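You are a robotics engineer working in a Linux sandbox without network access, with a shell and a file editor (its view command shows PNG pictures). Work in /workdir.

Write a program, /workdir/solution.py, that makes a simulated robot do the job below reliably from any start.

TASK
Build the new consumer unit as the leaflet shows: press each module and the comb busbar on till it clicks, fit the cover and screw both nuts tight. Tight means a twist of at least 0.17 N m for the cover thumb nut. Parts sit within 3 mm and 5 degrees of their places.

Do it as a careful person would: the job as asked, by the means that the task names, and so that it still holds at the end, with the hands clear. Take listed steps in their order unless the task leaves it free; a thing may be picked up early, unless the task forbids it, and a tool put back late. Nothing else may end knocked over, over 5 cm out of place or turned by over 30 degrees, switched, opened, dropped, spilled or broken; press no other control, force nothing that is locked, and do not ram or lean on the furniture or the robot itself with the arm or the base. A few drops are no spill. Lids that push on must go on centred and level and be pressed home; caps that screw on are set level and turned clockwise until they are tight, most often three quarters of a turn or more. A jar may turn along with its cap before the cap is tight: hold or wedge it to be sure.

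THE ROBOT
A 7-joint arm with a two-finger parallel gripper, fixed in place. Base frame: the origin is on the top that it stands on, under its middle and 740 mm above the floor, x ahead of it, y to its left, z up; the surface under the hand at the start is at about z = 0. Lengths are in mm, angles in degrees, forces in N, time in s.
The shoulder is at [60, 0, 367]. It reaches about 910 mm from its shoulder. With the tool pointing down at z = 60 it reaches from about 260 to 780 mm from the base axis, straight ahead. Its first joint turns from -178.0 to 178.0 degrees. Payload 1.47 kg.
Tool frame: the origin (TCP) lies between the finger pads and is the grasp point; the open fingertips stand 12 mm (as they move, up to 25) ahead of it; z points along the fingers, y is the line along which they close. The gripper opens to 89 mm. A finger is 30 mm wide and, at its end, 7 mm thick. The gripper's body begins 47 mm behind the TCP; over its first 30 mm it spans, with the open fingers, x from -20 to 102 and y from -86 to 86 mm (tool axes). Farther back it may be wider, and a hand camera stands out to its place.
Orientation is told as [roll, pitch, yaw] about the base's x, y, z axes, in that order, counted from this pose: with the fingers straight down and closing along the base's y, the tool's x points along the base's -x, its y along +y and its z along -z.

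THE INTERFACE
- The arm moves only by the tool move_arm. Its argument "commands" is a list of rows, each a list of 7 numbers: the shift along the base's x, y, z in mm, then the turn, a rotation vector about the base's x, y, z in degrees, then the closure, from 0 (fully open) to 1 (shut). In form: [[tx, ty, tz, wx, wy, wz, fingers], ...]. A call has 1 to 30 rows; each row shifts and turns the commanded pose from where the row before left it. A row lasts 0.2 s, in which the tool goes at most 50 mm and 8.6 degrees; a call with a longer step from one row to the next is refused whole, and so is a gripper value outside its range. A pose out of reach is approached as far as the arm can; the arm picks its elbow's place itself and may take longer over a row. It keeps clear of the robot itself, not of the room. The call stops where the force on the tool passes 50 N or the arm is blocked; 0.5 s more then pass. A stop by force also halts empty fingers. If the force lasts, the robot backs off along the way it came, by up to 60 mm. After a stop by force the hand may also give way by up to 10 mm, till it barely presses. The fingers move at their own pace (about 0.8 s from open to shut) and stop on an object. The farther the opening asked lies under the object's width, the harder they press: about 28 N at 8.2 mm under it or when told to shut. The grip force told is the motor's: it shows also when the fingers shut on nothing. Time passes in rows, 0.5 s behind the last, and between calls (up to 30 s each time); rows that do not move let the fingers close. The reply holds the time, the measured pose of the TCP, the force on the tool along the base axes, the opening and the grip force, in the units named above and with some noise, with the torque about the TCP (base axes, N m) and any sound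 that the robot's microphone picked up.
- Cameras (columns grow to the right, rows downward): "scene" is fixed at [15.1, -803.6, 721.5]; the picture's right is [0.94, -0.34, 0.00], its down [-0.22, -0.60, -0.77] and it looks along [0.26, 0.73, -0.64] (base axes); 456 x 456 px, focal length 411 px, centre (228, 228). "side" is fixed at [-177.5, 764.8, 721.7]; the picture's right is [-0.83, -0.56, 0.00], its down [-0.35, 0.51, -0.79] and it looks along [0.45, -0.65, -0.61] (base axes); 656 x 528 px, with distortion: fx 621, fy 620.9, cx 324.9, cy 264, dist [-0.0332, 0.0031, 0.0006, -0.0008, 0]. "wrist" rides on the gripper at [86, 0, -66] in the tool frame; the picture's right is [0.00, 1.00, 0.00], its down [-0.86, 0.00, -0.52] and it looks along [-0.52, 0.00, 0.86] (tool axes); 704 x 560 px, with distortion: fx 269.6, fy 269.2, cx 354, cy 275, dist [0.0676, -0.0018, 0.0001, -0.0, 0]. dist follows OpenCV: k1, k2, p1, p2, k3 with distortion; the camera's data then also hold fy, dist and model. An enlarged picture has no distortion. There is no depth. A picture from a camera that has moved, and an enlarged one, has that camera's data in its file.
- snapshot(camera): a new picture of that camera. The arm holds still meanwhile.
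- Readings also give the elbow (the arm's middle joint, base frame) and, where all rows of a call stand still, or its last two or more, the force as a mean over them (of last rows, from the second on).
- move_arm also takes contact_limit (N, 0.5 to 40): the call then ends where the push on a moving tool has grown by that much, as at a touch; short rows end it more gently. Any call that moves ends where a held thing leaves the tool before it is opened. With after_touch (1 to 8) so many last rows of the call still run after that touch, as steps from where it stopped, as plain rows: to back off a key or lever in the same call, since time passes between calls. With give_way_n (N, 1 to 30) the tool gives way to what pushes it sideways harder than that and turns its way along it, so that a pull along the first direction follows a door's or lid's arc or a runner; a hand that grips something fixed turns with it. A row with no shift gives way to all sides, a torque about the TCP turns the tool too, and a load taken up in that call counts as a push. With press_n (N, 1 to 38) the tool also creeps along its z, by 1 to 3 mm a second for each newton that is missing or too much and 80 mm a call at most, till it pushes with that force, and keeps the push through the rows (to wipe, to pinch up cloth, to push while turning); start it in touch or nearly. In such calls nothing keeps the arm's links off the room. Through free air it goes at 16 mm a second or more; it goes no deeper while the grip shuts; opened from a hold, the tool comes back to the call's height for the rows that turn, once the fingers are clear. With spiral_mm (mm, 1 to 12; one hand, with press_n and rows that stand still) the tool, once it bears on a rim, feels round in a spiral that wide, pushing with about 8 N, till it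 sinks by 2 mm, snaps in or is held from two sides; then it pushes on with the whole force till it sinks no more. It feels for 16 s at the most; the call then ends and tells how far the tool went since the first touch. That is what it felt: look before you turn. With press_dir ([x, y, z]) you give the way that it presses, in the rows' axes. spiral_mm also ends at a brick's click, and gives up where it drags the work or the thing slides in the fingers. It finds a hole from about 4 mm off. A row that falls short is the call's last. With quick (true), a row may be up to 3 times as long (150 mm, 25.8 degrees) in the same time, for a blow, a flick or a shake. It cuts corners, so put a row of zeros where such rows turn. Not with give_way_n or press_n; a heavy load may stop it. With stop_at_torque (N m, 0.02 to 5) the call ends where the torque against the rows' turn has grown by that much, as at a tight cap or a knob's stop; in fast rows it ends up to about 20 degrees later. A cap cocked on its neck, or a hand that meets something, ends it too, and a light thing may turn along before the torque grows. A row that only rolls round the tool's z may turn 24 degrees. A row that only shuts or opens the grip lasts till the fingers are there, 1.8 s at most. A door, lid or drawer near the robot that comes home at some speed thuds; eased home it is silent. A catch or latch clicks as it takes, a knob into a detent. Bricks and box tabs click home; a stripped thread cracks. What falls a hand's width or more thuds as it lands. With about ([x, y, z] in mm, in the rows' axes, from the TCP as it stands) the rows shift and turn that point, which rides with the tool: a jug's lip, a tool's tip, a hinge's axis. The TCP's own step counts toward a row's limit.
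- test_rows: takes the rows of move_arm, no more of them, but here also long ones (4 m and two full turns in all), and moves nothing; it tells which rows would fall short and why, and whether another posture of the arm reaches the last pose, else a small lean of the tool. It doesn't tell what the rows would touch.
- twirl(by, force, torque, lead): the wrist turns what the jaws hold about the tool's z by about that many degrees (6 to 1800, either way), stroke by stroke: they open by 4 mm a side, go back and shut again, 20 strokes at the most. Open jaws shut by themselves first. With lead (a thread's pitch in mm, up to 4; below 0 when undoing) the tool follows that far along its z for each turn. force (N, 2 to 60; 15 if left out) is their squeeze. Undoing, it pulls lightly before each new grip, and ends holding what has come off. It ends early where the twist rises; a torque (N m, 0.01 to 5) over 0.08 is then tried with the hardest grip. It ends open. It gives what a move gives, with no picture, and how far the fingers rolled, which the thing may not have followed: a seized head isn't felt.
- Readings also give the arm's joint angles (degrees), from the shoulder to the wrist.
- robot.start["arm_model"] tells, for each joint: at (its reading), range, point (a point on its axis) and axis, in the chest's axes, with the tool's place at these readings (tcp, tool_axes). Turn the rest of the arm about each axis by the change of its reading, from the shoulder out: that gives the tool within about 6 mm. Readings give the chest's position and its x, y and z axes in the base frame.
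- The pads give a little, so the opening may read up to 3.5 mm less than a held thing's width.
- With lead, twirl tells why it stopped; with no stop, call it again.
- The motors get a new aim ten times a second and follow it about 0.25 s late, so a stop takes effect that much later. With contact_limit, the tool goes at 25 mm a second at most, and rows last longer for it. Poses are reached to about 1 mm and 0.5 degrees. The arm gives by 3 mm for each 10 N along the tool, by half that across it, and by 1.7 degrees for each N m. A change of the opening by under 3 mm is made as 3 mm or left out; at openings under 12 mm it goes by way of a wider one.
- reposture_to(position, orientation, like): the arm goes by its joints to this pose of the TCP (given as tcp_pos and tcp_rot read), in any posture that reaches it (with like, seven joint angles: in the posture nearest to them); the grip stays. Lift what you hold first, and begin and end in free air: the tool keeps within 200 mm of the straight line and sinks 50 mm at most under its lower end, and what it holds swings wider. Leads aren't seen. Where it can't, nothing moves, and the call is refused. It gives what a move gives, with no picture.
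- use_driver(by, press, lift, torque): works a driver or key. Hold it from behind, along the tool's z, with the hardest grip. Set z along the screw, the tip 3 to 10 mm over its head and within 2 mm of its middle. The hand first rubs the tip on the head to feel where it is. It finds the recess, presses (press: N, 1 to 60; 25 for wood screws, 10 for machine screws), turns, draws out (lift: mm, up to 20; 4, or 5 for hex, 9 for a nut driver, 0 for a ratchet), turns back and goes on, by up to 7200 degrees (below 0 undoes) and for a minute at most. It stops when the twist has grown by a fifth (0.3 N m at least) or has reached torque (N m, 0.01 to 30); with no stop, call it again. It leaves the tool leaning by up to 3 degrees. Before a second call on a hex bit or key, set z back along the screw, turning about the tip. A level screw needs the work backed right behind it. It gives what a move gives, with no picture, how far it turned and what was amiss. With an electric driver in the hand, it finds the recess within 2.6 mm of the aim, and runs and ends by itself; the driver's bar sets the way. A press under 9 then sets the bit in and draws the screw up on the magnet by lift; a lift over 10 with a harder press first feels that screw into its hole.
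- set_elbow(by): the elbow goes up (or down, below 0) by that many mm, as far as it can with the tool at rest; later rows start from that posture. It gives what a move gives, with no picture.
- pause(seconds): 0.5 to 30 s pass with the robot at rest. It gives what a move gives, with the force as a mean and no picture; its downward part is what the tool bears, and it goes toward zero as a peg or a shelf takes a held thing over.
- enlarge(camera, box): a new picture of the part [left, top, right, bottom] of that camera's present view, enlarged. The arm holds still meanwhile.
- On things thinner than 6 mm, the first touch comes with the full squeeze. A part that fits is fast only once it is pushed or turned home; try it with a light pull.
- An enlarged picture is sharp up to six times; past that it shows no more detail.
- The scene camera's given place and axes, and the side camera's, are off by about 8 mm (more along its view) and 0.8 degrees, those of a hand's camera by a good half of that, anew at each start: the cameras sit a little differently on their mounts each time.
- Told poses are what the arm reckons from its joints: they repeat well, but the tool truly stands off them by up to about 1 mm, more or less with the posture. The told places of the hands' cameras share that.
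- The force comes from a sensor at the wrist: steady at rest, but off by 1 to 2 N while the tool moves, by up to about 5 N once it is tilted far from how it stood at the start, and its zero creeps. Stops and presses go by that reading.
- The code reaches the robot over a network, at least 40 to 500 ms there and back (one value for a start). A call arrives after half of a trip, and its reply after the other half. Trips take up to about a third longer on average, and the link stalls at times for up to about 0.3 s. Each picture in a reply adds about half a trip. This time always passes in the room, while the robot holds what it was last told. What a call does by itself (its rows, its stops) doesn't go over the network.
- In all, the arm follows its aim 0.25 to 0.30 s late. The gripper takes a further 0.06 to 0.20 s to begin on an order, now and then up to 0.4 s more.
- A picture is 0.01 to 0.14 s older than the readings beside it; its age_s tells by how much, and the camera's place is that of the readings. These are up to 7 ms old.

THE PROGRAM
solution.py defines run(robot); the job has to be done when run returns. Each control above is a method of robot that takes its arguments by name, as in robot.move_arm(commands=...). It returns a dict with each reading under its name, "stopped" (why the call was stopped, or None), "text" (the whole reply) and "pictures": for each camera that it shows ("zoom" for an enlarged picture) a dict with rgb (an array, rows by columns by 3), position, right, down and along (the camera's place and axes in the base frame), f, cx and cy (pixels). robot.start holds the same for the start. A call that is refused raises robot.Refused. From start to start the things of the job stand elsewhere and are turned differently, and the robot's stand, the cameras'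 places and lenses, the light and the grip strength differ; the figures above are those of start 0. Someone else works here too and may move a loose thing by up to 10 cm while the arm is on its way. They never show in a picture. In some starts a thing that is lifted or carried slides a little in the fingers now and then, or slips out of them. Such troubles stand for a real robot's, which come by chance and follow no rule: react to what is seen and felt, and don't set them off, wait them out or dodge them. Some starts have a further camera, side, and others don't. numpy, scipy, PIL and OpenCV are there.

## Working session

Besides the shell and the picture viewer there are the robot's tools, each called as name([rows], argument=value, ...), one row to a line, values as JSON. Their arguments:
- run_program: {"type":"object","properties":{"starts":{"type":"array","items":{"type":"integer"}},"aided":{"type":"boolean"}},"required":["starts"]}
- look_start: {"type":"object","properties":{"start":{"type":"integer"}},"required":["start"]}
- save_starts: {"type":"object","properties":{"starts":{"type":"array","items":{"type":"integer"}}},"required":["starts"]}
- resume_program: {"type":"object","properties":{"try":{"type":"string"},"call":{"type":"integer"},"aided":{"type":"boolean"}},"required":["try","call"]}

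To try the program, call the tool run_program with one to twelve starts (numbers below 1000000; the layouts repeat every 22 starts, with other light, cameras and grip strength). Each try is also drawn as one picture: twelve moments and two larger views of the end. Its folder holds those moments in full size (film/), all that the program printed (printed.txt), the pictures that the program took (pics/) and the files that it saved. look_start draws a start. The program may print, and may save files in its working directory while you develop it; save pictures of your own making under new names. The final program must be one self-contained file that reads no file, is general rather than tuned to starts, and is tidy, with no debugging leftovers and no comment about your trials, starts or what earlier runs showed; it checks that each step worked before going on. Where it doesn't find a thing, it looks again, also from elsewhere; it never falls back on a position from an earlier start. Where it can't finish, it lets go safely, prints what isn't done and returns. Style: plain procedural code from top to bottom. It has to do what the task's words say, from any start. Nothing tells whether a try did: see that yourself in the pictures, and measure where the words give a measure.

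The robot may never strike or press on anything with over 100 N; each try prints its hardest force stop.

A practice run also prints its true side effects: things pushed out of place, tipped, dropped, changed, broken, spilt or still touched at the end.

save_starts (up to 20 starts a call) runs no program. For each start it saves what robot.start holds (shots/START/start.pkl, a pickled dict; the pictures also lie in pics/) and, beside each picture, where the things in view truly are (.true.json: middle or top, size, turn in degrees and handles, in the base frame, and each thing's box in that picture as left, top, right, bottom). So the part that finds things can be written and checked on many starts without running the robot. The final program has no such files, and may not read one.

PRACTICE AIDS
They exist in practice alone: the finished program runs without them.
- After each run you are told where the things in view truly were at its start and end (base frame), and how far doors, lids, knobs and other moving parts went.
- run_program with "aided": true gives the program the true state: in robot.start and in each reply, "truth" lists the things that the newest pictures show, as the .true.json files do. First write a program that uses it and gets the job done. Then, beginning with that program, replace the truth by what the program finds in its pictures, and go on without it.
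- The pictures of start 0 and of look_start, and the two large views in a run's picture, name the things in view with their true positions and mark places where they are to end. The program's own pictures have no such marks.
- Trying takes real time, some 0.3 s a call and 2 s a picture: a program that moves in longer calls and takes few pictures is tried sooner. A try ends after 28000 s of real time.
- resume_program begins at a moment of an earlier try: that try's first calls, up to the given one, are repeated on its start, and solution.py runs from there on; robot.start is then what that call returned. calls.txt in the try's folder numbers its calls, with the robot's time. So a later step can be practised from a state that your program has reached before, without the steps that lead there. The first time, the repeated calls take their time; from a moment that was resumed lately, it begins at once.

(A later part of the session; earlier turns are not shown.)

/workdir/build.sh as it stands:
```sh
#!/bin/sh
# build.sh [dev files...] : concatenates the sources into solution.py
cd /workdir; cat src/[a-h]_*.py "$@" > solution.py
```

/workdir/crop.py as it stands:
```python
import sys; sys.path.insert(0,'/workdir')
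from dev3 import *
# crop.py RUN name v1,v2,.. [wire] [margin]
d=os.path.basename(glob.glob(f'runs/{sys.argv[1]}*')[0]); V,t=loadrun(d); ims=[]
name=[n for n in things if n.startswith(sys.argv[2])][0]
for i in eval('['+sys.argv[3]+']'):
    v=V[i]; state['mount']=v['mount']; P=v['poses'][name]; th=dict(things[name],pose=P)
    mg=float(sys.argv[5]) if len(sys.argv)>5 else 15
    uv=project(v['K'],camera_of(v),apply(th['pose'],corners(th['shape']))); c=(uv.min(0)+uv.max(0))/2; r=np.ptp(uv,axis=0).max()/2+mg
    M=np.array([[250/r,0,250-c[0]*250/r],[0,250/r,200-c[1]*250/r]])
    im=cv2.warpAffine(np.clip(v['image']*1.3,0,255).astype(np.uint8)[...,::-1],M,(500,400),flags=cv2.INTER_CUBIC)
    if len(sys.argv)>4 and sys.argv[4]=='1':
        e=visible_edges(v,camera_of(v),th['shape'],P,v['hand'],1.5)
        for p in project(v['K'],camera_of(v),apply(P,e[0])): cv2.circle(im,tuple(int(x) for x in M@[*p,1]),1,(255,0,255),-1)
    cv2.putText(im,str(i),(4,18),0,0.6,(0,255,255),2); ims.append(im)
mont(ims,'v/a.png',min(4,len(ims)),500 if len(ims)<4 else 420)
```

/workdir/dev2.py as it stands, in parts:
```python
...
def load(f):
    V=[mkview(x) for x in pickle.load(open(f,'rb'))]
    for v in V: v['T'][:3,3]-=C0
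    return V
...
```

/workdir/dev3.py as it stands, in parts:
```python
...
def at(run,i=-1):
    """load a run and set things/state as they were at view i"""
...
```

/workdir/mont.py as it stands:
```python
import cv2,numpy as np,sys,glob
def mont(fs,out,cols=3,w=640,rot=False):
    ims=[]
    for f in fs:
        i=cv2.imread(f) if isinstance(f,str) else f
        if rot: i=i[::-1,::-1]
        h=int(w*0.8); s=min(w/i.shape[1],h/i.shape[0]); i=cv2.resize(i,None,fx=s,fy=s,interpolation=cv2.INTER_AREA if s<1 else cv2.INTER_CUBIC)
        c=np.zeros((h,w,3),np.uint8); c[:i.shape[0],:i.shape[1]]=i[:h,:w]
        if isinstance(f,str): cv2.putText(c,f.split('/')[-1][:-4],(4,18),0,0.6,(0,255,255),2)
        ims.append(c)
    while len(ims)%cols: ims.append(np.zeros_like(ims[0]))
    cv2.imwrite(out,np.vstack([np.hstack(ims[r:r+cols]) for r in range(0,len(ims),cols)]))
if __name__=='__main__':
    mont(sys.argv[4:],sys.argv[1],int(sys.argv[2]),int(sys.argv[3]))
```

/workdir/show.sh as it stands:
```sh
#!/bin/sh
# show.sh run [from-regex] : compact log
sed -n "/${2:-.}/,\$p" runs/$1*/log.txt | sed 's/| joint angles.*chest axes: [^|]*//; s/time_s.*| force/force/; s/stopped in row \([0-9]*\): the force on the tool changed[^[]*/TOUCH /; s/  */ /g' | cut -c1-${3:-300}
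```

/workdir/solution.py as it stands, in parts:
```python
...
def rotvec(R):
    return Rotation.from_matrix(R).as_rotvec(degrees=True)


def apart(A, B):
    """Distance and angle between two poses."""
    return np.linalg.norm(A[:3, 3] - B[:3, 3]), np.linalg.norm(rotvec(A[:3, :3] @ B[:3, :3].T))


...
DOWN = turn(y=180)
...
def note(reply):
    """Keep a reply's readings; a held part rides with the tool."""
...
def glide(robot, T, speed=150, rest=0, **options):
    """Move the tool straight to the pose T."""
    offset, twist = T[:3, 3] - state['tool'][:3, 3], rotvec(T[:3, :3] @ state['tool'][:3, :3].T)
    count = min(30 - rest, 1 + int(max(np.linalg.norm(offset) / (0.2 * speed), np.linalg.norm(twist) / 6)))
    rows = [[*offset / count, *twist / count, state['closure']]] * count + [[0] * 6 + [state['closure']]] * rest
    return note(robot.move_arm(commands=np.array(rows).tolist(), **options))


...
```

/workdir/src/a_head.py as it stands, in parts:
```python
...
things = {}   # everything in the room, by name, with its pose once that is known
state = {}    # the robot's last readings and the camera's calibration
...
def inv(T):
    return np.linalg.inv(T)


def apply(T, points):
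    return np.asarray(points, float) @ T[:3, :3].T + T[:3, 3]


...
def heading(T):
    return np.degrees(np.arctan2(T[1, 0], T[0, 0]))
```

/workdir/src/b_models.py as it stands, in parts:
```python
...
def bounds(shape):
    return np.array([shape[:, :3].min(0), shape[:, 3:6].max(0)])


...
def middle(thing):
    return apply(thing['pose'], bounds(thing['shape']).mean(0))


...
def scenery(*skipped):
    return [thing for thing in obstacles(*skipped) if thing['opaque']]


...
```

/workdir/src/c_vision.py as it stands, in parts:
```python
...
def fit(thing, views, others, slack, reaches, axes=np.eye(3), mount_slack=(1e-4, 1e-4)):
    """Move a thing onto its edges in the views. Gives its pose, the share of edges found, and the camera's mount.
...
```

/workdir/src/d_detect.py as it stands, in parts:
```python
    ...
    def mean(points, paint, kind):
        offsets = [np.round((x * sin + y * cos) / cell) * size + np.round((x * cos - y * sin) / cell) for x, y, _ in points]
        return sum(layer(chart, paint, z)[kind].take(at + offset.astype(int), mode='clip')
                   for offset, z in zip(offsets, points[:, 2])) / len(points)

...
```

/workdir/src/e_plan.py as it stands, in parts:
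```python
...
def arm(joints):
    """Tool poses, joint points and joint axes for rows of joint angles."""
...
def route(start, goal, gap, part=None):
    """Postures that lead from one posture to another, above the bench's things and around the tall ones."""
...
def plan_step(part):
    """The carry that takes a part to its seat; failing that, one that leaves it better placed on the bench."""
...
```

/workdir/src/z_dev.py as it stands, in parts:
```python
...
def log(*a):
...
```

```bash
cd /workdir
./show.sh 017_start111 "=====" 200 | head -30; echo; ./show.sh 017_start112 "===== blank" 170 | grep -v -e "in hand 0.[789]" -e hover | head -90
```

```text
[31 v13 50s] ===== isolator
[36 v15 87s] find isolator [203.7 321.1 17.4] yaw 172 up [ 1. 0. -0.] 0.65
[36 v15 87s] plan False 45.00 65.00 [19.3 0. 75.7] [-0.7 0. -0.7] [210.1 409.9 0. ]
[39 v16 93s] hover isolator [203.3 321. 17.4] yaw -25 up [ 1. -0. 0.] 0.53 [0.4 0.4]
[43 v16 102s] grip 45.20 26.70 [-0.1, 0.2, 0.2]
[46 v17 105s] in hand 0.80 [-0.5 -0. -0.7] [-0.4 -0.2 -0.5]
[47 v17 107s] TROUBLE isolator it found no way there; nothing moved
[48 v17 108s] plan False 45.00 65.00 [18.9 -0. 75.6] [-0.7 -0. -0.7] [ 90.1 440. 0. ]
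[48 v17 108s] TROUBLE isolator it found no way there; nothing moved
[49 v17 109s] plan False 45.00 65.00 [18.9 -0. 75.6] [-0.7 -0. -0.7] [ 90.1 440. 0. ]
[49 v17 109s] TROUBLE isolator it found no way there; nothing moved
[50 v17 111s] plan False 45.00 65.00 [18.9 -0. 75.6] [-0.7 -0. -0.7] [ 90.1 440. 0. ]
[50 v17 111s] TROUBLE isolator it found no way there; nothing moved
[51 v17 112s] plan False 45.00 65.00 [18.9 -0. 75.6] [-0.7 -0. -0.7] [ 90.1 440. 0. ]
[51 v17 112s] TROUBLE isolator it found no way there; nothing moved
[52 v17 113s] plan False 45.00 65.00 [18.9 -0. 75.6] [-0.7 -0. -0.7] [ 90.1 440. 0. ]
[52 v17 113s] TROUBLE isolator it found no way there; nothing moved
[53 v17 114s] plan False 45.00 65.00 [18.9 -0. 75.6] [-0.7 -0. -0.7] [ 90.1 440. 0. ]
[53 v17 114s] TROUBLE isolator it found no way there; nothing moved
[54 v17 116s] plan False 45.00 65.00 [18.9 -0. 75.6] [-0.7 -0. -0.7] [ 90.1 440. 0. ]
[54 v17 116s] TROUBLE isolator it found no way there; nothing moved
[55 v17 117s] plan False 45.00 65.00 [18.9 -0. 75.6] [-0.7 -0. -0.7] [ 90.1 440. 0. ]
[55 v17 117s] TROUBLE isolator it found no way there; nothing moved
[56 v17 118s] plan False 45.00 65.00 [18.9 -0. 75.6] [-0.7 -0. -0.7] [ 90.1 440. 0. ]
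[56 v17 118s] TROUBLE isolator it found no way there; nothing moved
[58 v17 121s] cpu 60.29 built 0

[343 v81 566s] ===== blanking module
[348 v83 573s] find blanking [336.3 373.7 8.9] yaw -93 up [-1. -0. -0.] 0.78
[348 v83 573s] plan False 45.00 65.00 [-20.3 0. 64.9] [1. 0. 0.] [237.1 500. 8.8]
[356 v84 592s] grip 44.90 23.70 [0.0, 0.2, 0.0]
[365 v86 607s] reach TOUCH 3.62
[365 v86 607s] put -0.14
[372 v88 616s] find blanking [268.8 500.4 8.7] yaw -172 up [-1. -0. -0.] 0.89
[372 v88 616s] plan False 45.00 65.00 [-23.5 0. 67.9] [ 0.7 0. -0.7] [270. 500. 0.]
[384 v89 637s] grip 44.90 25.60 [-1.7, -0.5, -0.1]
[393 v91 653s] reach TOUCH 4.58
[393 v91 653s] put 0.59
[400 v93 664s] find blanking [270.1 500.7 34.2] yaw 119 up [-0. 0. 1.] 0.87
[400 v93 664s] plan True 45.00 65.00 [ 8.5 0. 72.2] [ 0. 0. -1.] [ 310.6 -130.9 29.2]
[409 v94 682s] grip 44.90 25.00 [-0.2, 0.0, 0.2]
[415 v96 690s] sight 0.88 [ 0.3 -0.8 0.3] off [-0.3 1.5 90.7] [0.5 0.5 0.5]
[420 v96 698s] lowered [-0.5 -0.2 -0.3]
[421 v97 698s] sight 0.90 [ 0.4 -1. 0.3] off [ 1.5 -0.1 29.6] [ 0. -0.1 -0.2]
[423 v97 702s] lowered [0.7 0.3 0.9]
[424 v98 702s] sight 0.89 [ 0.6 -1.3 0.6] off [0.5 0.1 8.6] [ 0.1 -0.5 -0.1]
[429 v98 708s] reach TOUCH 5.51
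[429 v98 708s] lowered [-0.6 1. 5.5]
[430 v98 710s] press 14 {} [-3.7, -3.7, 19.5] 
[430 v98 710s] at [-0.6 1.2 -0.5]
[431 v98 712s] press 26 {} [-5.7, -1.1, 25.3] 
[431 v98 712s] at [-0.7 1.3 -0.8]
[432 v98 714s] press 38 {} [-13.0, -0.3, 39.0] 
[432 v98 714s] at [-0.5 0.5 -3.2]
[433 v98 715s] press 38 {} [-13.1, -0.1, 38.7] 
[433 v98 715s] at [-0.5 0.6 -3.3]
[434 v98 717s] press 3 {} [-2.7, -6.1, 5.2] 
[434 v98 717s] TROUBLE blanking module it didn't click
[435 v98 720s] plan False 45.00 65.00 [-7.8 -1. 72.3] [ 0. 0. -1.] [ 90. -430. 0.]
[437 v99 722s] in hand 0.34 [-1.3 0.2 -2. ] [ 0.1 -3.9 0.5]
[437 v99 722s] TROUBLE blanking module it has moved in the fingers
[438 v99 724s] plan False 45.00 65.00 [-9.1 -0.7 69.8] [ 0.1 0. -1. ] [ 0. -490. 0.]
[440 v100 725s] in hand 0.30 [-0.7 -0.2 -0.6] [ 0.4 -0. 0.4]
[444 v100 735s] reach TOUCH 4.72
[444 v100 735s] put 0.58
[451 v102 745s] find blanking [ 1.2 -490.2 32.6] yaw 30 up [ 0. -0. 1.] 0.68
[451 v102 745s] plan True 45.00 65.00 [ 8.5 0. 72.2] [ 0. 0. -1.] [ 310.6 -130.9 29.2]
[458 v103 760s] grip 44.90 24.60 [-0.2, 0.3, 0.4]
[463 v105 767s] sight 0.87 [ 0.1 -1.1 0.3] off [-0.1 0.7 90.3] [0.1 1. 1.3]
[468 v105 775s] lowered [ 0.1 -1. -0.3]
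[469 v106 775s] sight 0.89 [ 0.3 -1. 0.3] off [ 3. -0.9 30. ] [ 0.3 -1.3 -0.9]
[474 v106 782s] reach TOUCH 11.92
[475 v106 801s] press 8 {'spiral_mm': 2} [3.1, 1.7, 6.7] force: [3.1, 1.7, 6.7] | mean force: [0.33, -0.76, 6.97] | torque: [-0.06, -0.19, -0.64] | finger_gap: 44.9 | gri
[476 v106 802s] lowered [ 0.8 -3.6 -3.2]
[477 v107 802s] in hand 0.67 [-0.2 0.1 -0.5] [ 0. -0.4 0.1]
[477 v107 802s] sight 0.86 [ 0.4 -0.9 0.5] off [ 0.6 -3.5 5.2] [-0.7 0.3 0.9]
[482 v107 808s] reach TOUCH 7.30
[482 v107 808s] lowered [0.3 1.2 7.2]
[483 v107 810s] press 14 {} [-1.9, -3.6, 15.6] 
[483 v107 810s] at [0.3 2.5 3.7]
[484 v107 812s] press 26 {} [0.1, 1.1, 25.9] 
[484 v107 812s] at [0.4 4.1 2.1]
[485 v107 814s] press 38 {} [-1.7, 4.4, 37.7] 
[485 v107 814s] at [0.4 4.4 1.9]
[486 v107 816s] press 38 {} [-1.7, 4.4, 37.5] 
[486 v107 816s] at [0.4 4.4 1.9]
[487 v107 818s] press 3 {} [-0.3, -6.5, 1.8] 
[487 v107 818s] TROUBLE blanking module it didn't click
[488 v107 821s] plan False 45.00 65.00 [-7.9 -0.7 71.9] [ 0. 0. -1.] [ 90. -430. 0.]
[490 v108 823s] in hand 0.41 [-2.3 -0.3 -0.6] [ 1.1 -5.2 0.3]
[490 v108 823s] TROUBLE blanking module it has moved in the fingers
[491 v108 824s] plan False 45.00 65.00 [-8.9 -0.3 70.7] [ 0.1 -0. -1. ] [ 0. -490. 0.]
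[493 v109 827s] in hand 0.26 [ 0.1 -0.4 -0.4] [0.3 0. 0.4]
[499 v109 839s] reach TOUCH 4.13
[499 v109 839s] put 0.08
[506 v111 848s] find blanking [ 2.5 -490.1 32.4] yaw 30 up [ 0. -0. 1.] 0.67
[506 v111 848s] plan True 45.00 65.00 [ 8.5 0. 72.2] [ 0. 0. -1.] [ 310.6 -130.9 29.2]
[515 v112 866s] grip 44.90 24.60 [0.0, 0.4, 0.2]
[520 v114 873s] sight 0.87 [ 0.3 -1. 0.3] off [-0.5 0.4 90.8] [0.2 0.2 0.3]
[523 v114 879s] lowered [-0.4 0.2 0.3]
[524 v115 879s] sight 0.91 [ 0.4 -1. 0.5] off [ 1.9 0.2 30.6] [ 0.1 0. -0.3]
[529 v115 886s] reach TOUCH 15.96
[530 v115 905s] press 8 {'spiral_mm': 2} [0.0, -3.5, 7.3] force: [0.0, -3.5, 7.3] | mean force: [0.93, -1.11, 6.7] | torque: [-0.24, -0.02, 0.18] | finger_gap: 45.2 | gri
[531 v115 907s] reach TOUCH 6.39
[531 v115 907s] TROUBLE blanking module it caught on its way down to its seat
[532 v115 909s] plan True 45.00 65.00 [ 8.1 0.5 71.4] [-0. -0. -1.] [ 310.6 -130.9 29.2]
[534 v116 910s] sight 0.85 [ 0.2 -0.8 0.4] off [ 0.9 0.7 90.2] [ 0.2 -0.9 0.3]
[536 v116 915s] lowered [0. 0.5 0.3]
[537 v117 915s] sight 0.91 [ 0.3 -0.9 0.4] off [ 4.2 0.6 30.7] [ 0.5 -2.9 0.4]
[542 v117 921s] reach TOUCH 18.66
[543 v117 940s] STOP move_arm stopped in row 6: it sank and bears again, or is held from two sides; the commanded pose is now the measured one [310.1, -142.4, 100.3] 44.9
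[543 v117 940s] press 8 {'spiral_mm': 2} [0.2, 0.5, 1.2] force: [0.2, 0.5, 1.2] | mean force: [2.27, -2.38, 6.28] | torque: [-0.03, -0.09, -0.02] | finger_gap: 44.9 | gri
[544 v117 941s] lowered [ 0.1 -1. 0.1]
[545 v118 941s] in hand 0.67 [-0.7 0.5 -0.7] [-0.1 -1.8 0.1]
[545 v118 941s] TROUBLE blanking module it has moved in the fingers
[547 v118 946s] cpu 99.90 built 7
```

```bash
cd /workdir; cat > /tmp/b.py <<'E'
import sys; sys.path.insert(0,'/workdir')
from dev3 import *
V,t=at('017_start112')
for i in (96,97,98,99,100,105,106,107,114,115,116,117,118):
    v=V[i]; x=[x for x in v['truth'] if 'blank' in x['name']]
    P=v['poses']['blanking module']
    print(i, middle(dict(things['blanking module'],pose=P)), round(heading(P)), {k:x[0][k] for k in ('centre','yaw','tilt')} if x else None, v['tool'][:3,2])
print(x)
E
python3 /tmp/b.py; python3 crop.py 017_start112 blank 98,99,106,117 1 30;  ./show.sh 017_start113 "===== earth" 170 | grep -v -e "in hand 0.[789]" -e hover -e "^.\{10,20\} at " -e press| grep -B7 -A5 -e TROUBLE | head -80
```

```text
96 [ 311.19 -130.67  153.69] -89 {'centre': [311.0, -130.0, 153.0], 'yaw': 91.0, 'tilt': 1} [ 0.  0. -1.]
97 [ 309.63 -132.76   92.1 ] -90 {'centre': [310.0, -132.0, 92.0], 'yaw': 90.0, 'tilt': 0} [-0.01 -0.01 -1.  ]
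98 [ 309.61 -131.49   71.36] -90 {'centre': [310.0, -130.0, 71.0], 'yaw': 90.0, 'tilt': 0} [-0. -0. -1.]
99 [  89.52 -429.64  152.83] 30 {'centre': [90.0, -431.0, 155.0], 'yaw': 29.0, 'tilt': 4} [ 0.    0.01 -1.  ]
100 [   0.67 -490.06  152.83] 30 {'centre': [1.0, -490.0, 153.0], 'yaw': 29.0, 'tilt': 0} [ 0.06  0.04 -1.  ]
105 [ 310.57 -131.72  153.05] -90 {'centre': [310.0, -131.0, 153.0], 'yaw': -90.0, 'tilt': 0} [ 0. -0. -1.]
106 [ 308.38 -133.2    92.18] -90 {'centre': [309.0, -133.0, 93.0], 'yaw': -91.0, 'tilt': 1} [ 0.   -0.02 -1.  ]
107 [ 306.45 -131.93   67.2 ] -89 {'centre': [307.0, -131.0, 68.0], 'yaw': -89.0, 'tilt': 1} [-0.02  0.02 -1.  ]
114 [ 310.   -131.47  153.79] -89 {'centre': [310.0, -130.0, 154.0], 'yaw': 90.0, 'tilt': 0} [ 0.  0. -1.]
115 [ 309.7  -132.98   92.67] -90 {'centre': [310.0, -132.0, 93.0], 'yaw': 90.0, 'tilt': 0} [ 0.  0. -1.]
116 [ 310.18 -130.84  153.14] -90 {'centre': [311.0, -131.0, 153.0], 'yaw': 90.0, 'tilt': 4} [-0.    0.01 -1.  ]
117 [ 310.16 -133.11   92.85] -89 {'centre': [310.0, -133.0, 94.0], 'yaw': 90.0, 'tilt': 3} [-0.    0.02 -1.  ]
118 [ 308.69 -132.07   70.57] -89 {'centre': [310.0, -132.0, 71.0], 'yaw': 90.0, 'tilt': 1} [-0.01  0.11 -0.99]
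[{'name': 'grey blanking module', 'centre': [310.0, -132.0, 71.0], 'size': [18.0, 86.0, 66.0], 'yaw': 90.0, 'tilt': 1, 'foot_top_z': [38.0, 105.0]}]
[105 v27 193s] ===== earth leakage breaker
[109 v29 199s] find earth le [ 269.3 -207.7 44.6] yaw -88 up [ 0. -0. 1.] 0.78
[109 v29 199s] plan True 45.00 65.00 [ 8.5 0. 72.2] [ 0. 0. -1.] [309.6 136.4 29.4]
[119 v30 216s] grip 44.70 24.50 [0.1, -0.3, -0.2]
[125 v32 223s] TROUBLE earth leakage breaker it has moved in the fingers
[126 v32 225s] plan True 45.00 65.00 [11.1 0.2 78.3] [-0.1 0. -1. ] [309.6 136.4 29.4]
[128 v33 226s] sight 0.92 [0.1 0.2 0.3] off [-0.3 0.3 89.8] [0.1 0.2 0.2]
[131 v33 232s] lowered [0.2 0.4 0. ]
[132 v34 232s] sight 0.86 [-0.2 -0.3 -0. ] off [ 2.2 0.7 14.4] [0.2 0.1 0.2]
[137 v34 238s] lowered [ 0.4 -0.2 -0. ]
--
[184 v44 302s] lowered [ 0.2 -0.2 2.2]
[192 v46 313s] seated 0.90 [ 0.2 -0.1 -0.1] [ 0.1 -0.1 -0.2]
[192 v46 313s] ===== blue breaker
[196 v48 321s] find blue bre [220.1 298.7 44.8] yaw -85 up [0. 0. 1.] 0.75
[196 v48 321s] plan True 45.00 65.00 [ 8.5 0. 72.2] [ 0. 0. -1.] [309.6 91.4 29.4]
[202 v49 335s] grip 44.70 25.20 [-0.1, -0.3, -0.1]
[204 v49 338s] STOP move_arm stopped in row 5: the held thing left the tool; the commanded pose is now the measured one [221.3, 290.5, 191.7] 35.10
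[204 v49 338s] TROUBLE blue breaker it slipped out of the fingers
[209 v51 345s] find blue bre [222.3 298.9 44.1] yaw -84 up [-0. -0. 1.] 0.71
[209 v51 345s] plan True 45.00 65.00 [ 8.5 0. 72.2] [ 0. 0. -1.] [309.6 91.4 29.4]
[216 v52 362s] grip 44.70 25.00 [0.2, 0.0, 0.5]
[221 v54 367s] sight 0.83 [-0.2 0.2 0.2] off [ 0.7 0. 90.4] [ 0. -0.4 -0.4]
[226 v54 375s] lowered [-0.6 0.8 0. ]
[227 v55 375s] sight 0.89 [0.1 0.1 0.1] off [ 1.1 0.3 14. ] [0. 0.5 0.6]
[230 v55 378s] reach TOUCH 5.73
[231 v55 381s] SOUND ['heard: snap']
[231 v55 381s] STOP move_arm stopped in row 6: it sank and bears again, or is held from two sides; the commanded pose is now the measured one [309.8, 82.2, 101.2] 44.70
[232 v55 382s] reach TOUCH 8.28
[232 v55 382s] TROUBLE blue breaker it caught on its way down to its seat
[233 v55 384s] SOUND ['heard: pop']
[233 v55 384s] plan True 45.00 65.00 [ 8.7 0.1 71.9] [-0. -0. -1.] [309.6 91.4 29.4]
[235 v56 385s] sight 0.86 [0.2 0.1 0.2] off [ 0.5 -0.4 90.4] [-0. 0. -0.2]
[240 v56 394s] lowered [-0.5 -0.3 0. ]
[241 v57 394s] sight 0.88 [0.5 0.1 0. ] off [ 0.7 -0.4 14.2] [-0.1 0.5 0.3]
--
[405 v92 624s] sight 0.88 [0.2 0.1 0.2] off [ 1.1 -0.7 90.3] [ 0.1 -0.8 0.3]
[410 v92 631s] lowered [ 0.5 0. -0.6]
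[411 v93 631s] sight 0.91 [0.2 0.1 0.2] off [ 2.4 -0.2 29.4] [-0.1 -0.2 -0.1]
[416 v93 637s] reach TOUCH 16.15
[417 v93 645s] SOUND ['heard: snap']
[417 v93 645s] STOP move_arm stopped in row 6: it sank and bears again, or is held from two sides; the commanded pose is now the measured one [310.0, 10.3, 100.5] 44.70
[418 v93 646s] reach TOUCH 8.75
[418 v93 646s] TROUBLE blanking module it caught on its way down to its seat
[419 v93 648s] SOUND ['heard: pop']
[419 v93 648s] plan True 45.00 65.00 [ 8.4 0. 71.6] [-0. -0. -1.] [309.7 19.4 29.5]
[421 v94 649s] sight 0.85 [-0.2 0.1 0.2] off [ 0.5 -0.5 90.1] [-0.1 -0.8 -0. ]
[426 v94 656s] lowered [ 0.9 -0.5 -0.3]
[427 v95 656s] sight 0.91 [0.2 0.1 0.1] off [ 2.8 -0.5 29.4] [-0.1 -0.1 0. ]
--
[432 v96 668s] sight 0.88 [ 0.2 0.2 -0.1] off [ 0. -0.3 7.5] [ 1.5 1.9 -0.3]
[437 v96 674s] reach TOUCH 5.84
[437 v96 674s] lowered [-0.2 1.4 5.7]
[439 v96 678s] SOUND ['heard: snap']
[447 v98 690s] seated 0.76 [0. 1.4 0.2] [ 1.3 -0.1 -0.2]
[447 v98 690s] ===== busbar
[451 v100 695s] find busbar [ 409. -109.6 7.9] yaw -91 up [-0. 0.5 0.9] 0.56
[451 v100 695s] TROUBLE busbar there is no way to move it
[456 v102 702s] find busbar [ 408.8 -109.8 7.3] yaw -91 up [-0. 0.5 0.9] 0.55
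[456 v102 702s] TROUBLE busbar there is no way to move it
[461 v104 711s] find busbar [ 408.8 -109.8 7. ] yaw -91 up [0. 0.5 0.9] 0.55
[461 v104 711s] TROUBLE busbar there is no way to move it
[466 v106 720s] find busbar [ 408.9 -109.9 7.5] yaw -91 up [0. 0.5 0.9] 0.48
[466 v106 720s] TROUBLE busbar there is no way to move it
[471 v108 728s] find busbar [ 408.9 -109.8 7.2] yaw -91 up [0. 0.5 0.9] 0.54
[471 v108 728s] TROUBLE busbar there is no way to move it
[476 v110 737s] find busbar [ 408.7 -109.9 7.4] yaw -91 up [0. 0.5 0.9] 0.47
[476 v110 737s] TROUBLE busbar there is no way to move it
[481 v112 745s] find busbar [ 409. -109.8 7.3] yaw -91 up [0. 0.5 0.9] 0.54
[481 v112 745s] TROUBLE busbar there is no way to move it
[486 v114 754s] find busbar [ 408.9 -109.8 7.5] yaw -91 up [-0. 0.5 0.9] 0.51
[486 v114 754s] TROUBLE busbar there is no way to move it
[491 v116 762s] find busbar [ 409.1 -109.8 7.1] yaw -91 up [-0. 0.5 0.9] 0.54
[491 v116 762s] TROUBLE busbar there is no way to move it
[496 v118 771s] find busbar [ 408.8 -109.9 7.5] yaw -91 up [-0. 0.5 0.9] 0.45
[496 v118 771s] TROUBLE busbar there is no way to move it
[498 v118 776s] cpu 108.31 built 8
```

View /workdir/v/a.png

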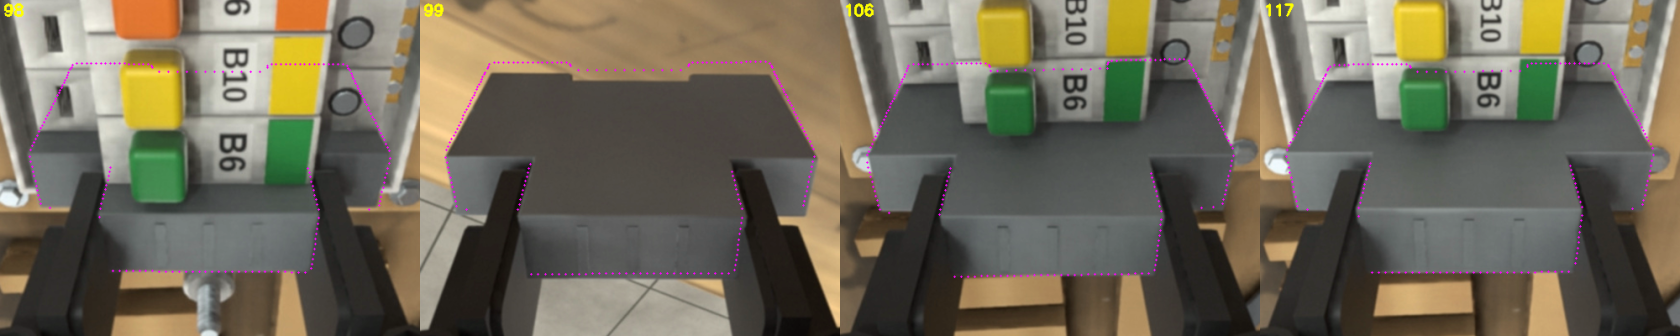

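```bash
cd /workdir; cat > ins.py <<'E'
import sys,re,glob
# compact view of the last lowering / press of each part
for f in sorted(glob.glob(f'runs/{sys.argv[1]}*/log.txt')):
    print(f); out=''
    for l in open(f):
        l=re.sub(r'^\[.*?\] ','',l.strip()); l=re.sub(' +',' ',l)
        if l.startswith('====='): print(out); out=l[6:10]+': '
        elif l.startswith('sight'): last=l.split('off')[1]; out+='s'
        elif l.startswith('lowered'): out+=' L'+l[8:]
        elif l.startswith('reach'): out+=' T'+l.split()[-1]
        elif l.startswith('press'): out+=' P'+l.split()[1]
        elif l.startswith('at '): out+=l[3:]
        elif l.startswith('SOUND'): out+=' '+l.split()[-1][:-2].upper()
        elif l.startswith('seated'): out+=' S'+l[6:]
        elif l.startswith('TROUBLE'): out+=' !!'
    print(out)
E
python3 ins.py 017_start11[23] | grep -v -e ^blan -e ^busb | cut -c1-260
```

```text
runs/017_start112/log.txt

isol: s L[ 0.1 -0.3 -0.4]s L[ 0.4 0.7 -0.1]s SNAP T1.88 L[ 0.1 -0. 1.9] P3 S 0.94 [ 0.1 0.4 -0.3] [0.2 0.1 0. ]
eart:  T2.82s L[ 0.1 0.3 -0.6]s L[-0.7 -0.2 -0.1]s T2.83 L[0.3 0. 2.8] SNAP P14[-0.1 -0. -0.7] P3 S 0.90 [-0. 0.5 -0.1] [ 0. -0.3 -0.1]
purp: s L[ 0.4 -0.3 0. ]s L[ 0.1 -0.6 0.1]s SNAP T2.29 L[-0. -0.2 2.3] P3 S 0.92 [0.1 0.5 0.1] [ 0. -0.1 0.1]
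blue: s L[-0.1 -0.7 0.1]s L[ 0. 0.1 -0.5]s T2.66 L[-0.5 0.2 2.7] P14[-0.3 0.1 0.6] SNAP P26[-0.3 -0.1 -0.5] P3 S 0.97 [-0. -0.1 0. ] [0.2 0. 0.2]
oran: s L[-0.3 0.6 0.4]s L[-0.4 -0. 0.4]s SNAP T1.89 L[0. 0.1 1.9] P3 S 0.95 [0.2 0.3 0.3] [-0.1 -0.2 0.2]
yell: s L[ 0.5 -0.1 -0.5]s L[-0.5 0.4 0.1]s SNAP T1.96 L[-0.2 -0.5 2. ] P3 S 0.95 [-0.1 -0.3 0. ] [ 0.1 0. -0.1]
gree: s L[0.4 0.5 0.2]s L[-0.1 0.4 0.4]s T2.71 L[-0.2 -0.1 2.7] SNAP P14[-0.7 -0.2 -0.5] P3 S 0.95 [-0. -0.1 -0.1] [-0.1 -0.1 -0.3]
runs/017_start113/log.txt

isol:  T4.68s L[-0.4 0.2 -0.6]s L[0.5 0.3 0. ]s T3.08 L[ 0.6 -0.3 2.9] P14[-0.3 0.2 0.9] P26[-0.4 0.8 0.2] SNAP P38[-0.6 -0. -2.8] P3 S 0.92 [ 0.2 0.1 -0.2] [ 0.1 -0.1 0. ]
eart:  !!s L[0.2 0.4 0. ]s L[ 0.4 -0.2 -0. ]s T2.81 L[-0.6 -0. 2.9] P14[-0.8 0.7 1. ] SNAP P26[-0.6 0.5 -0.5] P3 S 0.93 [ 0.3 -0.1 -0.3] [ 0.1 -0.2 0. ]
purp: s L[ 0.1 0.1 -0.4]s L[ 0. -0.4 0.4]s SNAP T2.21 L[ 0.2 -0.2 2.2] P3 S 0.90 [ 0.2 -0.1 -0.1] [ 0.1 -0.1 -0.2]
blue:  !!s L[-0.6 0.8 0. ]s T5.73 SNAP P8 T8.28 !! POPs L[-0.5 -0.3 0. ]s L[ 0.3 -1. -0.3]s SNAP T1.76 L[-0. -0.4 1.8] P3 S 0.97 [-0.1 0.2 0.2] [0. 0.1 0. ]
oran: s L[ 1.1 -0.7 -0.2]s L[-0.2 0.7 -0.3]s SNAP T2.09 L[ 0. -0.2 2.1] P3 S 0.89 [0.2 0.2 0.2] [ 0.1 -0.2 -0.1]
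yell: s L[ 0.7 0.1 -0.1]s L[0.2 0.4 0.5]s SNAP T2.02 L[-0.2 -0. 2.1] P3 S 0.94 [-0.3 0.1 0. ] [0. 0.1 0.3]
gree: s L[-0.1 -0.6 0.1]s L[0.1 0.6 0.1]s SNAP T2.36 L[ 0.1 -0.2 2.4] P3 S 0.86 [ 0.1 0.1 -0.1] [ 0.1 -0.1 -0.3]
```

```bash
cd /workdir; cat > /tmp/c.py <<'E'
import sys; sys.path.insert(0,'/workdir')
from dev3 import *
V,t=at('017_start111',17); part=state['held']; part['width']=45
print(state['joints'], state['tool'][:3,3], state['tool'][:3,2])
o=pickle.load(open('runs/017_start111/o.pkl','rb')); q=o['state']['joints']; print(q, o['state']['tool'][:3,3], o['state']['tool'][:3,2])
state['joints']=q; state['tool']=o['state']['tool']; part['pose']=state['tool']@part['in_hand']
plan=plan_step(part); g=plan['place']['joints']; print(g)
for r in route(q,g,45,part): print('  ',r)
J=np.linspace(q,g,8); T=arm(J)[0]; print(T[:,:3,3].T, T[:,:3,2].T)
E
python3 /tmp/c.py; tail -25 runs/017_start111/calls.txt | cut -c1-200 | head -8
```

```text
[ 83.4  25.7   2.9 117.2 -26.9  77.3 -21.4] [181.4 353.2 156.9] [ 0.39 -0.59 -0.71]
[ 73.9  -0.2   8.9 128.3  11.5  36.9  -5.9] [106.8 504.9 291.8] [-0.08  0.28 -0.96]
[ 80.36   7.32   0.04 168.01 -10.78 -40.57   1.45]
   [ 80.36   7.32   0.04 168.01 -10.78 -40.57   1.45]
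[[106.32 120.89 129.72 132.46 129.18 120.33 106.77  89.67]
 [505.37 504.5  499.68 491.15 478.97 463.13 443.58 420.41]
 [292.46 265.19 242.26 223.69 209.53 199.95 195.22 195.76]] [[-0.08 -0.02  0.03  0.06  0.07  0.07  0.04 -0.  ]
 [ 0.28  0.34  0.4   0.47  0.53  0.59  0.65  0.71]
 [-0.96 -0.94 -0.92 -0.88 -0.85 -0.8  -0.76 -0.71]]
34 84.0 s enlarge
35 87.0 s reposture_to
36 87.1 s enlarge
37 91.7 s move_arm
38 93.2 s reposture_to
39 93.2 s enlarge
40 98.0 s move_arm
41 99.3 s move_arm
```

```bash
cd /workdir; sed -n 47,50p runs/017_start111/calls.txt; cat > src/y_run.py <<'E'
def run(robot):
    state.update(held=None, heard='', closure=1 - 35 / 88.7)
    note(robot.start)
    g = np.array([80.36, 7.32, 0.04, 168.01, -10.78, -40.57, 1.45])
    def go(like, use=True):
        T = arm(like[None])[0][0]
        angles = Rotation.from_matrix((T @ DOWN)[:3, :3]).as_euler('xyz', degrees=True)
        try:
            note(robot.reposture_to(position=T[:3, 3].tolist(), orientation=angles.tolist(), **({'like': like.tolist()} if use else {})))
            print('ok', like.round(), state['joints'].round())
        except robot.Refused as e:
            print('refused', like.round(), e)
    q = state['joints']
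    T = arm(g[None])[0][0]
    print(robot.test_rows(commands=[[*(T[:3, 3] - state['tool'][:3, 3]), *rotvec(T[:3, :3] @ state['tool'][:3, :3].T), state['closure']]])['text'][:500])
    for f in np.linspace(0, 1, 9)[1:]:
        go(q + f * (g - q))
    T = arm(g[None])[0][0]
    r = glide(robot, T); print(r['text'][:400], apart(T, state['tool']))
E
./build.sh src/y_run.py; echo "def log(*a): pass" >> solution.py
```

```text
47 106.8 s reposture_to
48 108.0 s move_arm
49 109.3 s move_arm
50 110.6 s move_arm
```

resume_program(try="017_start111", call=48)

```text
start 111: the program ran to its end; ended at 118 s after 10 calls; force stops 0; side effects: cu main is still touched; picture: runs/018_start111/film.png
truly, at the start (base frame, mm): consumer unit cover middle [428.0, 164.0, 41.0], turned -80.0 degrees; red isolator switch middle [203.0, 321.0, 18.0], turned 22.0 degrees; earth leakage breaker middle [159.0, -507.0, 18.0], turned -100.0 degrees; purple toggle breaker middle [246.0, -363.0, 46.0], turned -88.0 degrees; blue toggle breaker middle [250.0, 50.0, 46.0], turned -90.0 degrees; orange toggle breaker middle [250.0, -516.0, 46.0], turned -88.0 degrees; yellow toggle breaker middle [249.0, 203.0, 46.0], turned -90.0 degrees; green toggle breaker middle [247.0, -408.0, 46.0], turned -88.0 degrees; grey blanking module middle [250.0, 95.0, 41.0], turned -90.0 degrees; comb busbar middle [448.0, -362.0, 8.0], turned 79.0 degrees; cover thumb nut middle [395.0, -588.0, 11.0], turned 16.0 degrees; cover thumb nut middle [412.0, -518.0, 11.0], turned -122.0 degrees; consumer unit leaflet middle [602.0, -231.0, 133.0], turned -91.0 degrees
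truly, at the end (base frame, mm): consumer unit cover middle [428.0, 164.0, 41.0], turned -80.0 degrees; red isolator switch middle [90.0, 439.0, 157.0], turned -90.0 degrees; earth leakage breaker middle [159.0, -507.0, 18.0], turned -100.0 degrees; purple toggle breaker middle [246.0, -363.0, 46.0], turned -88.0 degrees; blue toggle breaker middle [250.0, 50.0, 46.0], turned -90.0 degrees; orange toggle breaker middle [250.0, -516.0, 46.0], turned -88.0 degrees; yellow toggle breaker middle [249.0, 203.0, 46.0], turned -90.0 degrees; green toggle breaker middle [247.0, -408.0, 46.0], turned -88.0 degrees; grey blanking module middle [250.0, 95.0, 41.0], turned -90.0 degrees; comb busbar middle [448.0, -362.0, 8.0], turned 79.0 degrees; cover thumb nut middle [395.0, -588.0, 11.0], turned 16.0 degrees; cover thumb nut middle [412.0, -518.0, 11.0], turned -122.0 degrees; slotted stand middle [250.0, 126.0, 11.0], turned -90.0 degrees
every row is in reach
ok [ 75.   1.   8. 133.   9.  27.  -5.] [ 74.   1.   9. 133.   9.  28.  -5.]
ok [ 76.   2.   7. 138.   6.  18.  -4.] [ 73.   2.   9. 138.   6.  18.  -5.]
ok [ 76.   3.   6. 143.   3.   8.  -3.] [ 73.   3.   9. 143.   4.   8.  -4.]
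ok [ 77.   4.   4. 148.   0.  -2.  -2.] [ 75.   4.   6. 148.  -3.  -2.   1.]
ok [ 78.   4.   3. 153.  -2. -12.  -1.] [ 76.   4.   6. 153.  -0. -11.  -3.]
ok [ 79.   5.   2. 158.  -5. -21.  -0.] [ 75.   5.   6. 158.  -3. -21.  -2.]
ok [ 80.   6.   1. 163.  -8. -31.   1.] [ 74.   6.   7. 163.  -6. -31.  -1.]
ok [ 80.   7.   0. 168. -11. -41.   1.] [ 73.   7.   8. 168. -10. -40.   0.]
time_s: 118.2
tcp_pos: [89.7, 419.6, 195.3]
tcp_rot: [-0.2, 45.3, -89.9]
force: [0.0, 0.1, -1.8]
torque: [-0.04, 0.01, 0.0]
finger_gap: 45.2
grip_force: 26.9
joint angles: [73.1, 7.6, 7.5, 168.2, -9.6, -40.9, -0.2]
elbow: [80.0, 88.1, 651.0]
joints allow a turn about the tool's z of: [180.0, -180.0]
chest position: [-0.1, 0.2, 367.0]
chest axes: [[1.0, 0.0, 0.0], [0.0, 1.0, 0.0], [0.0, 0.0, 1.0]] (np.float64(0.9029540332433362), np.float64(0.18138424539628475))
```

```bash
cd /workdir; cat > /tmp/h.py <<'E'
import sys; sys.path.insert(0,'/workdir')
from dev3 import *
run=sys.argv[1]; V,t=at(run); np.set_printoptions(precision=1)
last=None
for i,v in enumerate(V):
    if not v['held']: last=None; continue
    if len(sys.argv)>2 and not any(k in v['held'] for k in sys.argv[2:]): continue
    for n in things: things[n]['pose']=v['poses'].get(n)
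    state['mount']=v['mount']; part=things[v['held']]; tool=v['tool']
    if last is None: H=inv(tool)@part['pose']; print()
    last=i; part['pose']=tool@H; out='%3d %s'%(i,v['held'][:4])
    for slack in ((1.5,.5,1.5,.4,.5,.4),(4,.5,3,1,6,1)):
        T,e,_=fit(part,[v],scenery(part),slack,(3,2.5,2,1.5,1,.8,.8) if slack[0]<2 else (4,3,2.5,2,1.5,1,.8,.8),tool[:3,:3])
        ch=inv(tool)@T@inv(H); c=apply(H,bounds(part['shape']).mean(0))
        out+=' | %.2f %s %s'%(e,apply(ch,c)-c,rotvec(ch[:3,:3]))
    print(re.sub(' +',' ',out) if 0 else out)
E
python3 /tmp/h.py 017_start112 blan isol blue; python3 /tmp/h.py 017_start113 earth blan; python3 /tmp/h.py 015 bus cov nut
```

```text
 17 isol | 0.95 [-0.4 -0.3  0.2] [0.1 0.  0.1] | 0.95 [-0.4 -0.3  0.3] [0.1 0.  0.1]
 18 isol | 0.95 [-0.4 -0.8 -0.1] [ 0.1 -0.1  0. ] | 0.94 [-0.5 -0.8 -0.1] [ 0.1 -0.1  0. ]
 19 isol | 0.92 [-0.6 -0.5 -0.3] [-0.  -0.1  0. ] | 0.92 [-0.7 -0.5 -0.3] [-0.  -0.3  0. ]
 20 isol | 0.91 [-0.5 -0.6 -0.1] [ 0.  -0.1  0. ] | 0.91 [-0.6 -0.6 -0.1] [ 0.  -0.2  0. ]

 49 blue | 0.96 [-0.4 -0.5 -0.3] [ 0.3 -0.1 -0.1] | 0.96 [-0.4 -0.5 -0.3] [ 0.3 -0.2 -0.1]
 50 blue | 0.95 [-0.5 -0.7 -0.1] [ 0.2 -0.2 -0.2] | 0.94 [-0.5 -0.7 -0.1] [ 0.3 -0.2 -0.2]
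 51 blue | 0.90 [-0.4 -0.6 -0.2] [ 0.2 -0.1 -0.1] | 0.91 [-0.4 -0.6 -0.3] [ 0.3 -0.3 -0.1]
 52 blue | 0.91 [-0.3 -0.6 -0. ] [ 0.2 -0.  -0.1] | 0.89 [-0.4 -0.6 -0. ] [ 0.2 -0.  -0.2]

 85 blan | 0.92 [-0.7 -0.5  0.1] [-0.2  0.1 -0.3] | 0.92 [-0.8 -0.5  0.1] [-0.4  0.2 -0.4]
 86 blan | 0.88 [-0.8 -0.4  0.6] [-0.1  0.  -0.2] | 0.89 [-0.8 -0.4  0.6] [-0.3  0.  -0.3]

 90 blan | 0.96 [-0.4 -0.  -0.1] [-0.1  0.  -0.2] | 0.98 [-0.4 -0.  -0.1] [-0.4  0.2 -0.4]
 91 blan | 0.87 [-0.2 -0.3  0.6] [ 0.1 -0.  -0.2] | 0.87 [-0.1 -0.3  0.6] [ 0.2 -0.3 -0.3]

 95 blan | 0.92 [ 0.  -0.4 -0.4] [-0.1  0.2 -0. ] | 0.92 [ 0.  -0.4 -0.4] [-0.1  0.2 -0.1]
 96 blan | 0.86 [-0.5 -0.6  0.1] [-0.1  0.1  0. ] | 0.86 [-0.5 -0.6  0.1] [-0.1  0.1  0. ]
 97 blan | 0.92 [-0.6 -0.8  0.2] [-0.2 -0.  -0. ] | 0.91 [-0.6 -0.8  0.2] [-0.2 -0.1 -0. ]
 98 blan | 0.75 [-0.7 -0.9  0.3] [-0.  -0.1 -0. ] | 0.76 [-1.1 -0.9  0.3] [-0.1 -1.2 -0.2]
 99 blan | 0.34 [-0.4 -0.6 -1.4] [-0.1 -0.1 -0. ] | 0.55 [-2.2 -0.7 -1.6] [-0.1 -4.6  0.4]
100 blan | 0.18 [-0.9 -0.7 -1.2] [-0.2 -0.   0. ] | 0.42 [-3.  -0.9 -2. ] [ 0.2 -4.7  0.6]

104 blan | 0.94 [-0.7 -0.4 -0.1] [-0.1  0.1 -0. ] | 0.94 [-0.7 -0.4 -0.1] [-0.1  0.1 -0. ]
105 blan | 0.77 [-0.4 -0.8  0. ] [-0.1  0.5 -0.4] | 0.83 [-0.4 -0.9  0.1] [-0.   1.2 -1.1]
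106 blan | 0.91 [-0.8 -0.5  0.1] [-0.3 -0.1 -0. ] | 0.92 [-0.8 -0.5  0.1] [-0.4 -0.2 -0.1]
107 blan | 0.64 [-0.7 -0.5 -0.5] [-0.1 -0.   0.1] | 0.65 [-1.  -0.4 -0.5] [-0.3 -0.6  0.1]
108 blan | 0.28 [-1.  -0.6 -0.7] [ 0.1 -0.  -0. ] | 0.53 [-3.4 -0.8 -1.1] [ 0.8 -5.8  0.1]
109 blan | 0.17 [-0.8 -0.6 -0.2] [-0.1 -0.  -0. ] | 0.30 [-3.4 -0.9 -1.1] [ 0.7 -5.7  0.5]

113 blan | 0.93 [-0.7 -0.3 -0.6] [-0.   0.2  0. ] | 0.93 [-0.7 -0.3 -0.6] [-0.   0.3  0. ]
114 blan | 0.89 [-0.1 -0.5 -0.1] [-0.3  0.2  0. ] | 0.89 [-0.1 -0.5 -0.1] [-0.3  0.2  0. ]
115 blan | 0.91 [-0.4 -0.4 -0.6] [-0.3 -0.  -0. ] | 0.93 [-0.4 -0.4 -0.6] [-0.3 -0.1  0. ]
116 blan | 0.67 [-1.  -0.4 -0. ] [-0.1 -0.5 -0.4] | 0.70 [-1.  -0.4 -0.2] [-0.5 -0.9 -0.8]
117 blan | 0.74 [-1.1 -0.7  0. ] [ 0.  -0.5  0.2] | 0.91 [-1.8 -0.6 -0.6] [-0.9 -4.  -0.3]
118 blan | 0.60 [-0.3 -0.3 -1. ] [-0.2 -0.1  0.1] | 0.70 [-2.3 -0.  -1.2] [-0.8 -5.4 -0.2]

 31 eart | 0.94 [-0.3 -0.2  0.2] [-0.   0.1 -0.1] | 0.94 [-0.3 -0.2  0.2] [-0.   0.1 -0.1]
 32 eart | 0.93 [0.2 0.3 6.2] [-0.1  1.3 -0.3] | 0.93 [0.2 0.3 6.9] [-0.2  3.8 -0.2]
 33 eart | 0.69 [ 0.7 -0.2  5.7] [ 0.2  1.2 -0.3] | 0.92 [ 0.6 -0.2  7.3] [-0.   4.2 -0. ]
 34 eart | 0.53 [-0.9 -0.   5.7] [0.3 0.5 0.2] | 0.92 [0.1 0.2 7.3] [-0.   5.2  0.1]
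 35 eart | 0.70 [-0.4 -0.2  5.8] [ 0.3  0.7 -0.1] | 0.98 [ 0.5 -0.1  6.9] [ 0.1  3.3 -0.3]

 91 blan | 0.98 [ 0.1 -0.2 -0.1] [ 0.1 -0.4 -0.1] | 0.98 [ 0.1 -0.2 -0.1] [ 0.2 -0.5 -0.1]
 92 blan | 0.89 [-0.3 -0.2 -0.2] [ 0.1 -0.3 -0. ] | 0.89 [-0.3 -0.2 -0.2] [ 0.1 -0.4 -0. ]
 93 blan | 0.92 [-0.1 -0.3 -0.2] [ 0.1 -0.3  0. ] | 0.91 [-0.1 -0.3 -0.3] [ 0.1 -0.6  0. ]
 94 blan | 0.89 [-0.1 -0.2 -0.2] [ 0.  -1.2  0.2] | 0.89 [-0.  -0.2 -0.3] [ 0.  -1.4  0.2]
 95 blan | 0.91 [-0.3 -0.2  0.3] [ 0.1 -0.6  0.1] | 0.91 [-0.4 -0.2  0.1] [ 0.2 -1.4  0.2]
 96 blan | 0.62 [-0.3 -0.2  0.3] [-0.  -0.1  0.1] | 0.67 [-0.6 -0.1  0.2] [-0.  -1.1  0.2]

 12 busb | 0.72 [-0.5  0.1 -0.3] [-0.   0.   0.4] | 0.73 [-0.4  0.1 -0.4] [-0.2  0.2  0.4]
 13 busb | 0.77 [ 0.2 -0.1 -0.3] [-0.1  0.1  0.4] | 0.77 [ 0.2 -0.1 -0.4] [-0.2  0.1  0.5]

 17 busb | 0.94 [ 0.1 -0.2 -0.4] [ 0.  -0.1 -0. ] | 0.94 [ 0.1 -0.2 -0.5] [ 0.  -0.4 -0.1]
 18 busb | 0.64 [-0.1 -0.1  0.2] [ 0.1 -0.1 -0.1] | 0.66 [-0.1 -0.   0.1] [ 0.1 -0.8 -0.1]
 19 busb | 0.82 [-0.4 -0.2 -0.1] [ 0.  -0.1  0. ] | 0.75 [-0.4 -0.  -0.2] [ 0.3 -0.7  0.2]
 20 busb | 0.42 [ 0.   0.1 -0.2] [-0.  0.  0.] | 0.48 [ 0.2  0.  -0.4] [-0.1  1.7  0.1]

 26 cove | 0.79 [ 0.5  0.1 -0.7] [-0.  -0.2 -0.1] | 0.79 [ 0.6  0.1 -0.8] [-0.  -0.2 -0.1]
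 27 cove | 0.77 [ 0.1  0.3 -0.4] [-0.1 -0.3 -0. ] | 0.77 [ 0.2  0.3 -0.4] [-0.1 -0.3 -0. ]
 28 cove | 0.76 [ 0.1  0.3 -0.2] [-0.2 -0.2 -0.1] | 0.76 [ 0.1  0.3 -0.3] [-0.2 -0.2 -0.1]
 29 cove | 0.82 [-0.1  0.2 -0.2] [-0.2 -0.2 -0.2] | 0.82 [-0.1  0.2 -0.2] [-0.2 -0.2 -0.2]

 35 left | 0.94 [-0.4 -0.3 -0.3] [-0. -0.  0.] | 0.94 [-0.5 -0.3 -0.3] [-0.  -0.1  0. ]
 36 left | 0.97 [-0.4 -0.2 -0.6] [-0.   0.1  0. ] | 0.97 [-0.2 -0.2 -0.8] [-0.   0.8  0. ]
 37 left | 0.93 [-0.3 -0.2 -0.6] [-0.   0.1  0. ] | 0.93 [-0.1 -0.2 -0.8] [-0.   0.7  0. ]
 38 left | 0.97 [-0.5 -0.3 -0.5] [-0.  0.  0.] | 0.97 [-0.4 -0.3 -0.6] [-0.   0.6  0. ]

 44 righ | 0.95 [-0.3  0.  -1.3] [ 0.  0. -0.] | 0.95 [ 0.1  0.  -1.8] [ 0.1  0.7 -0. ]
```

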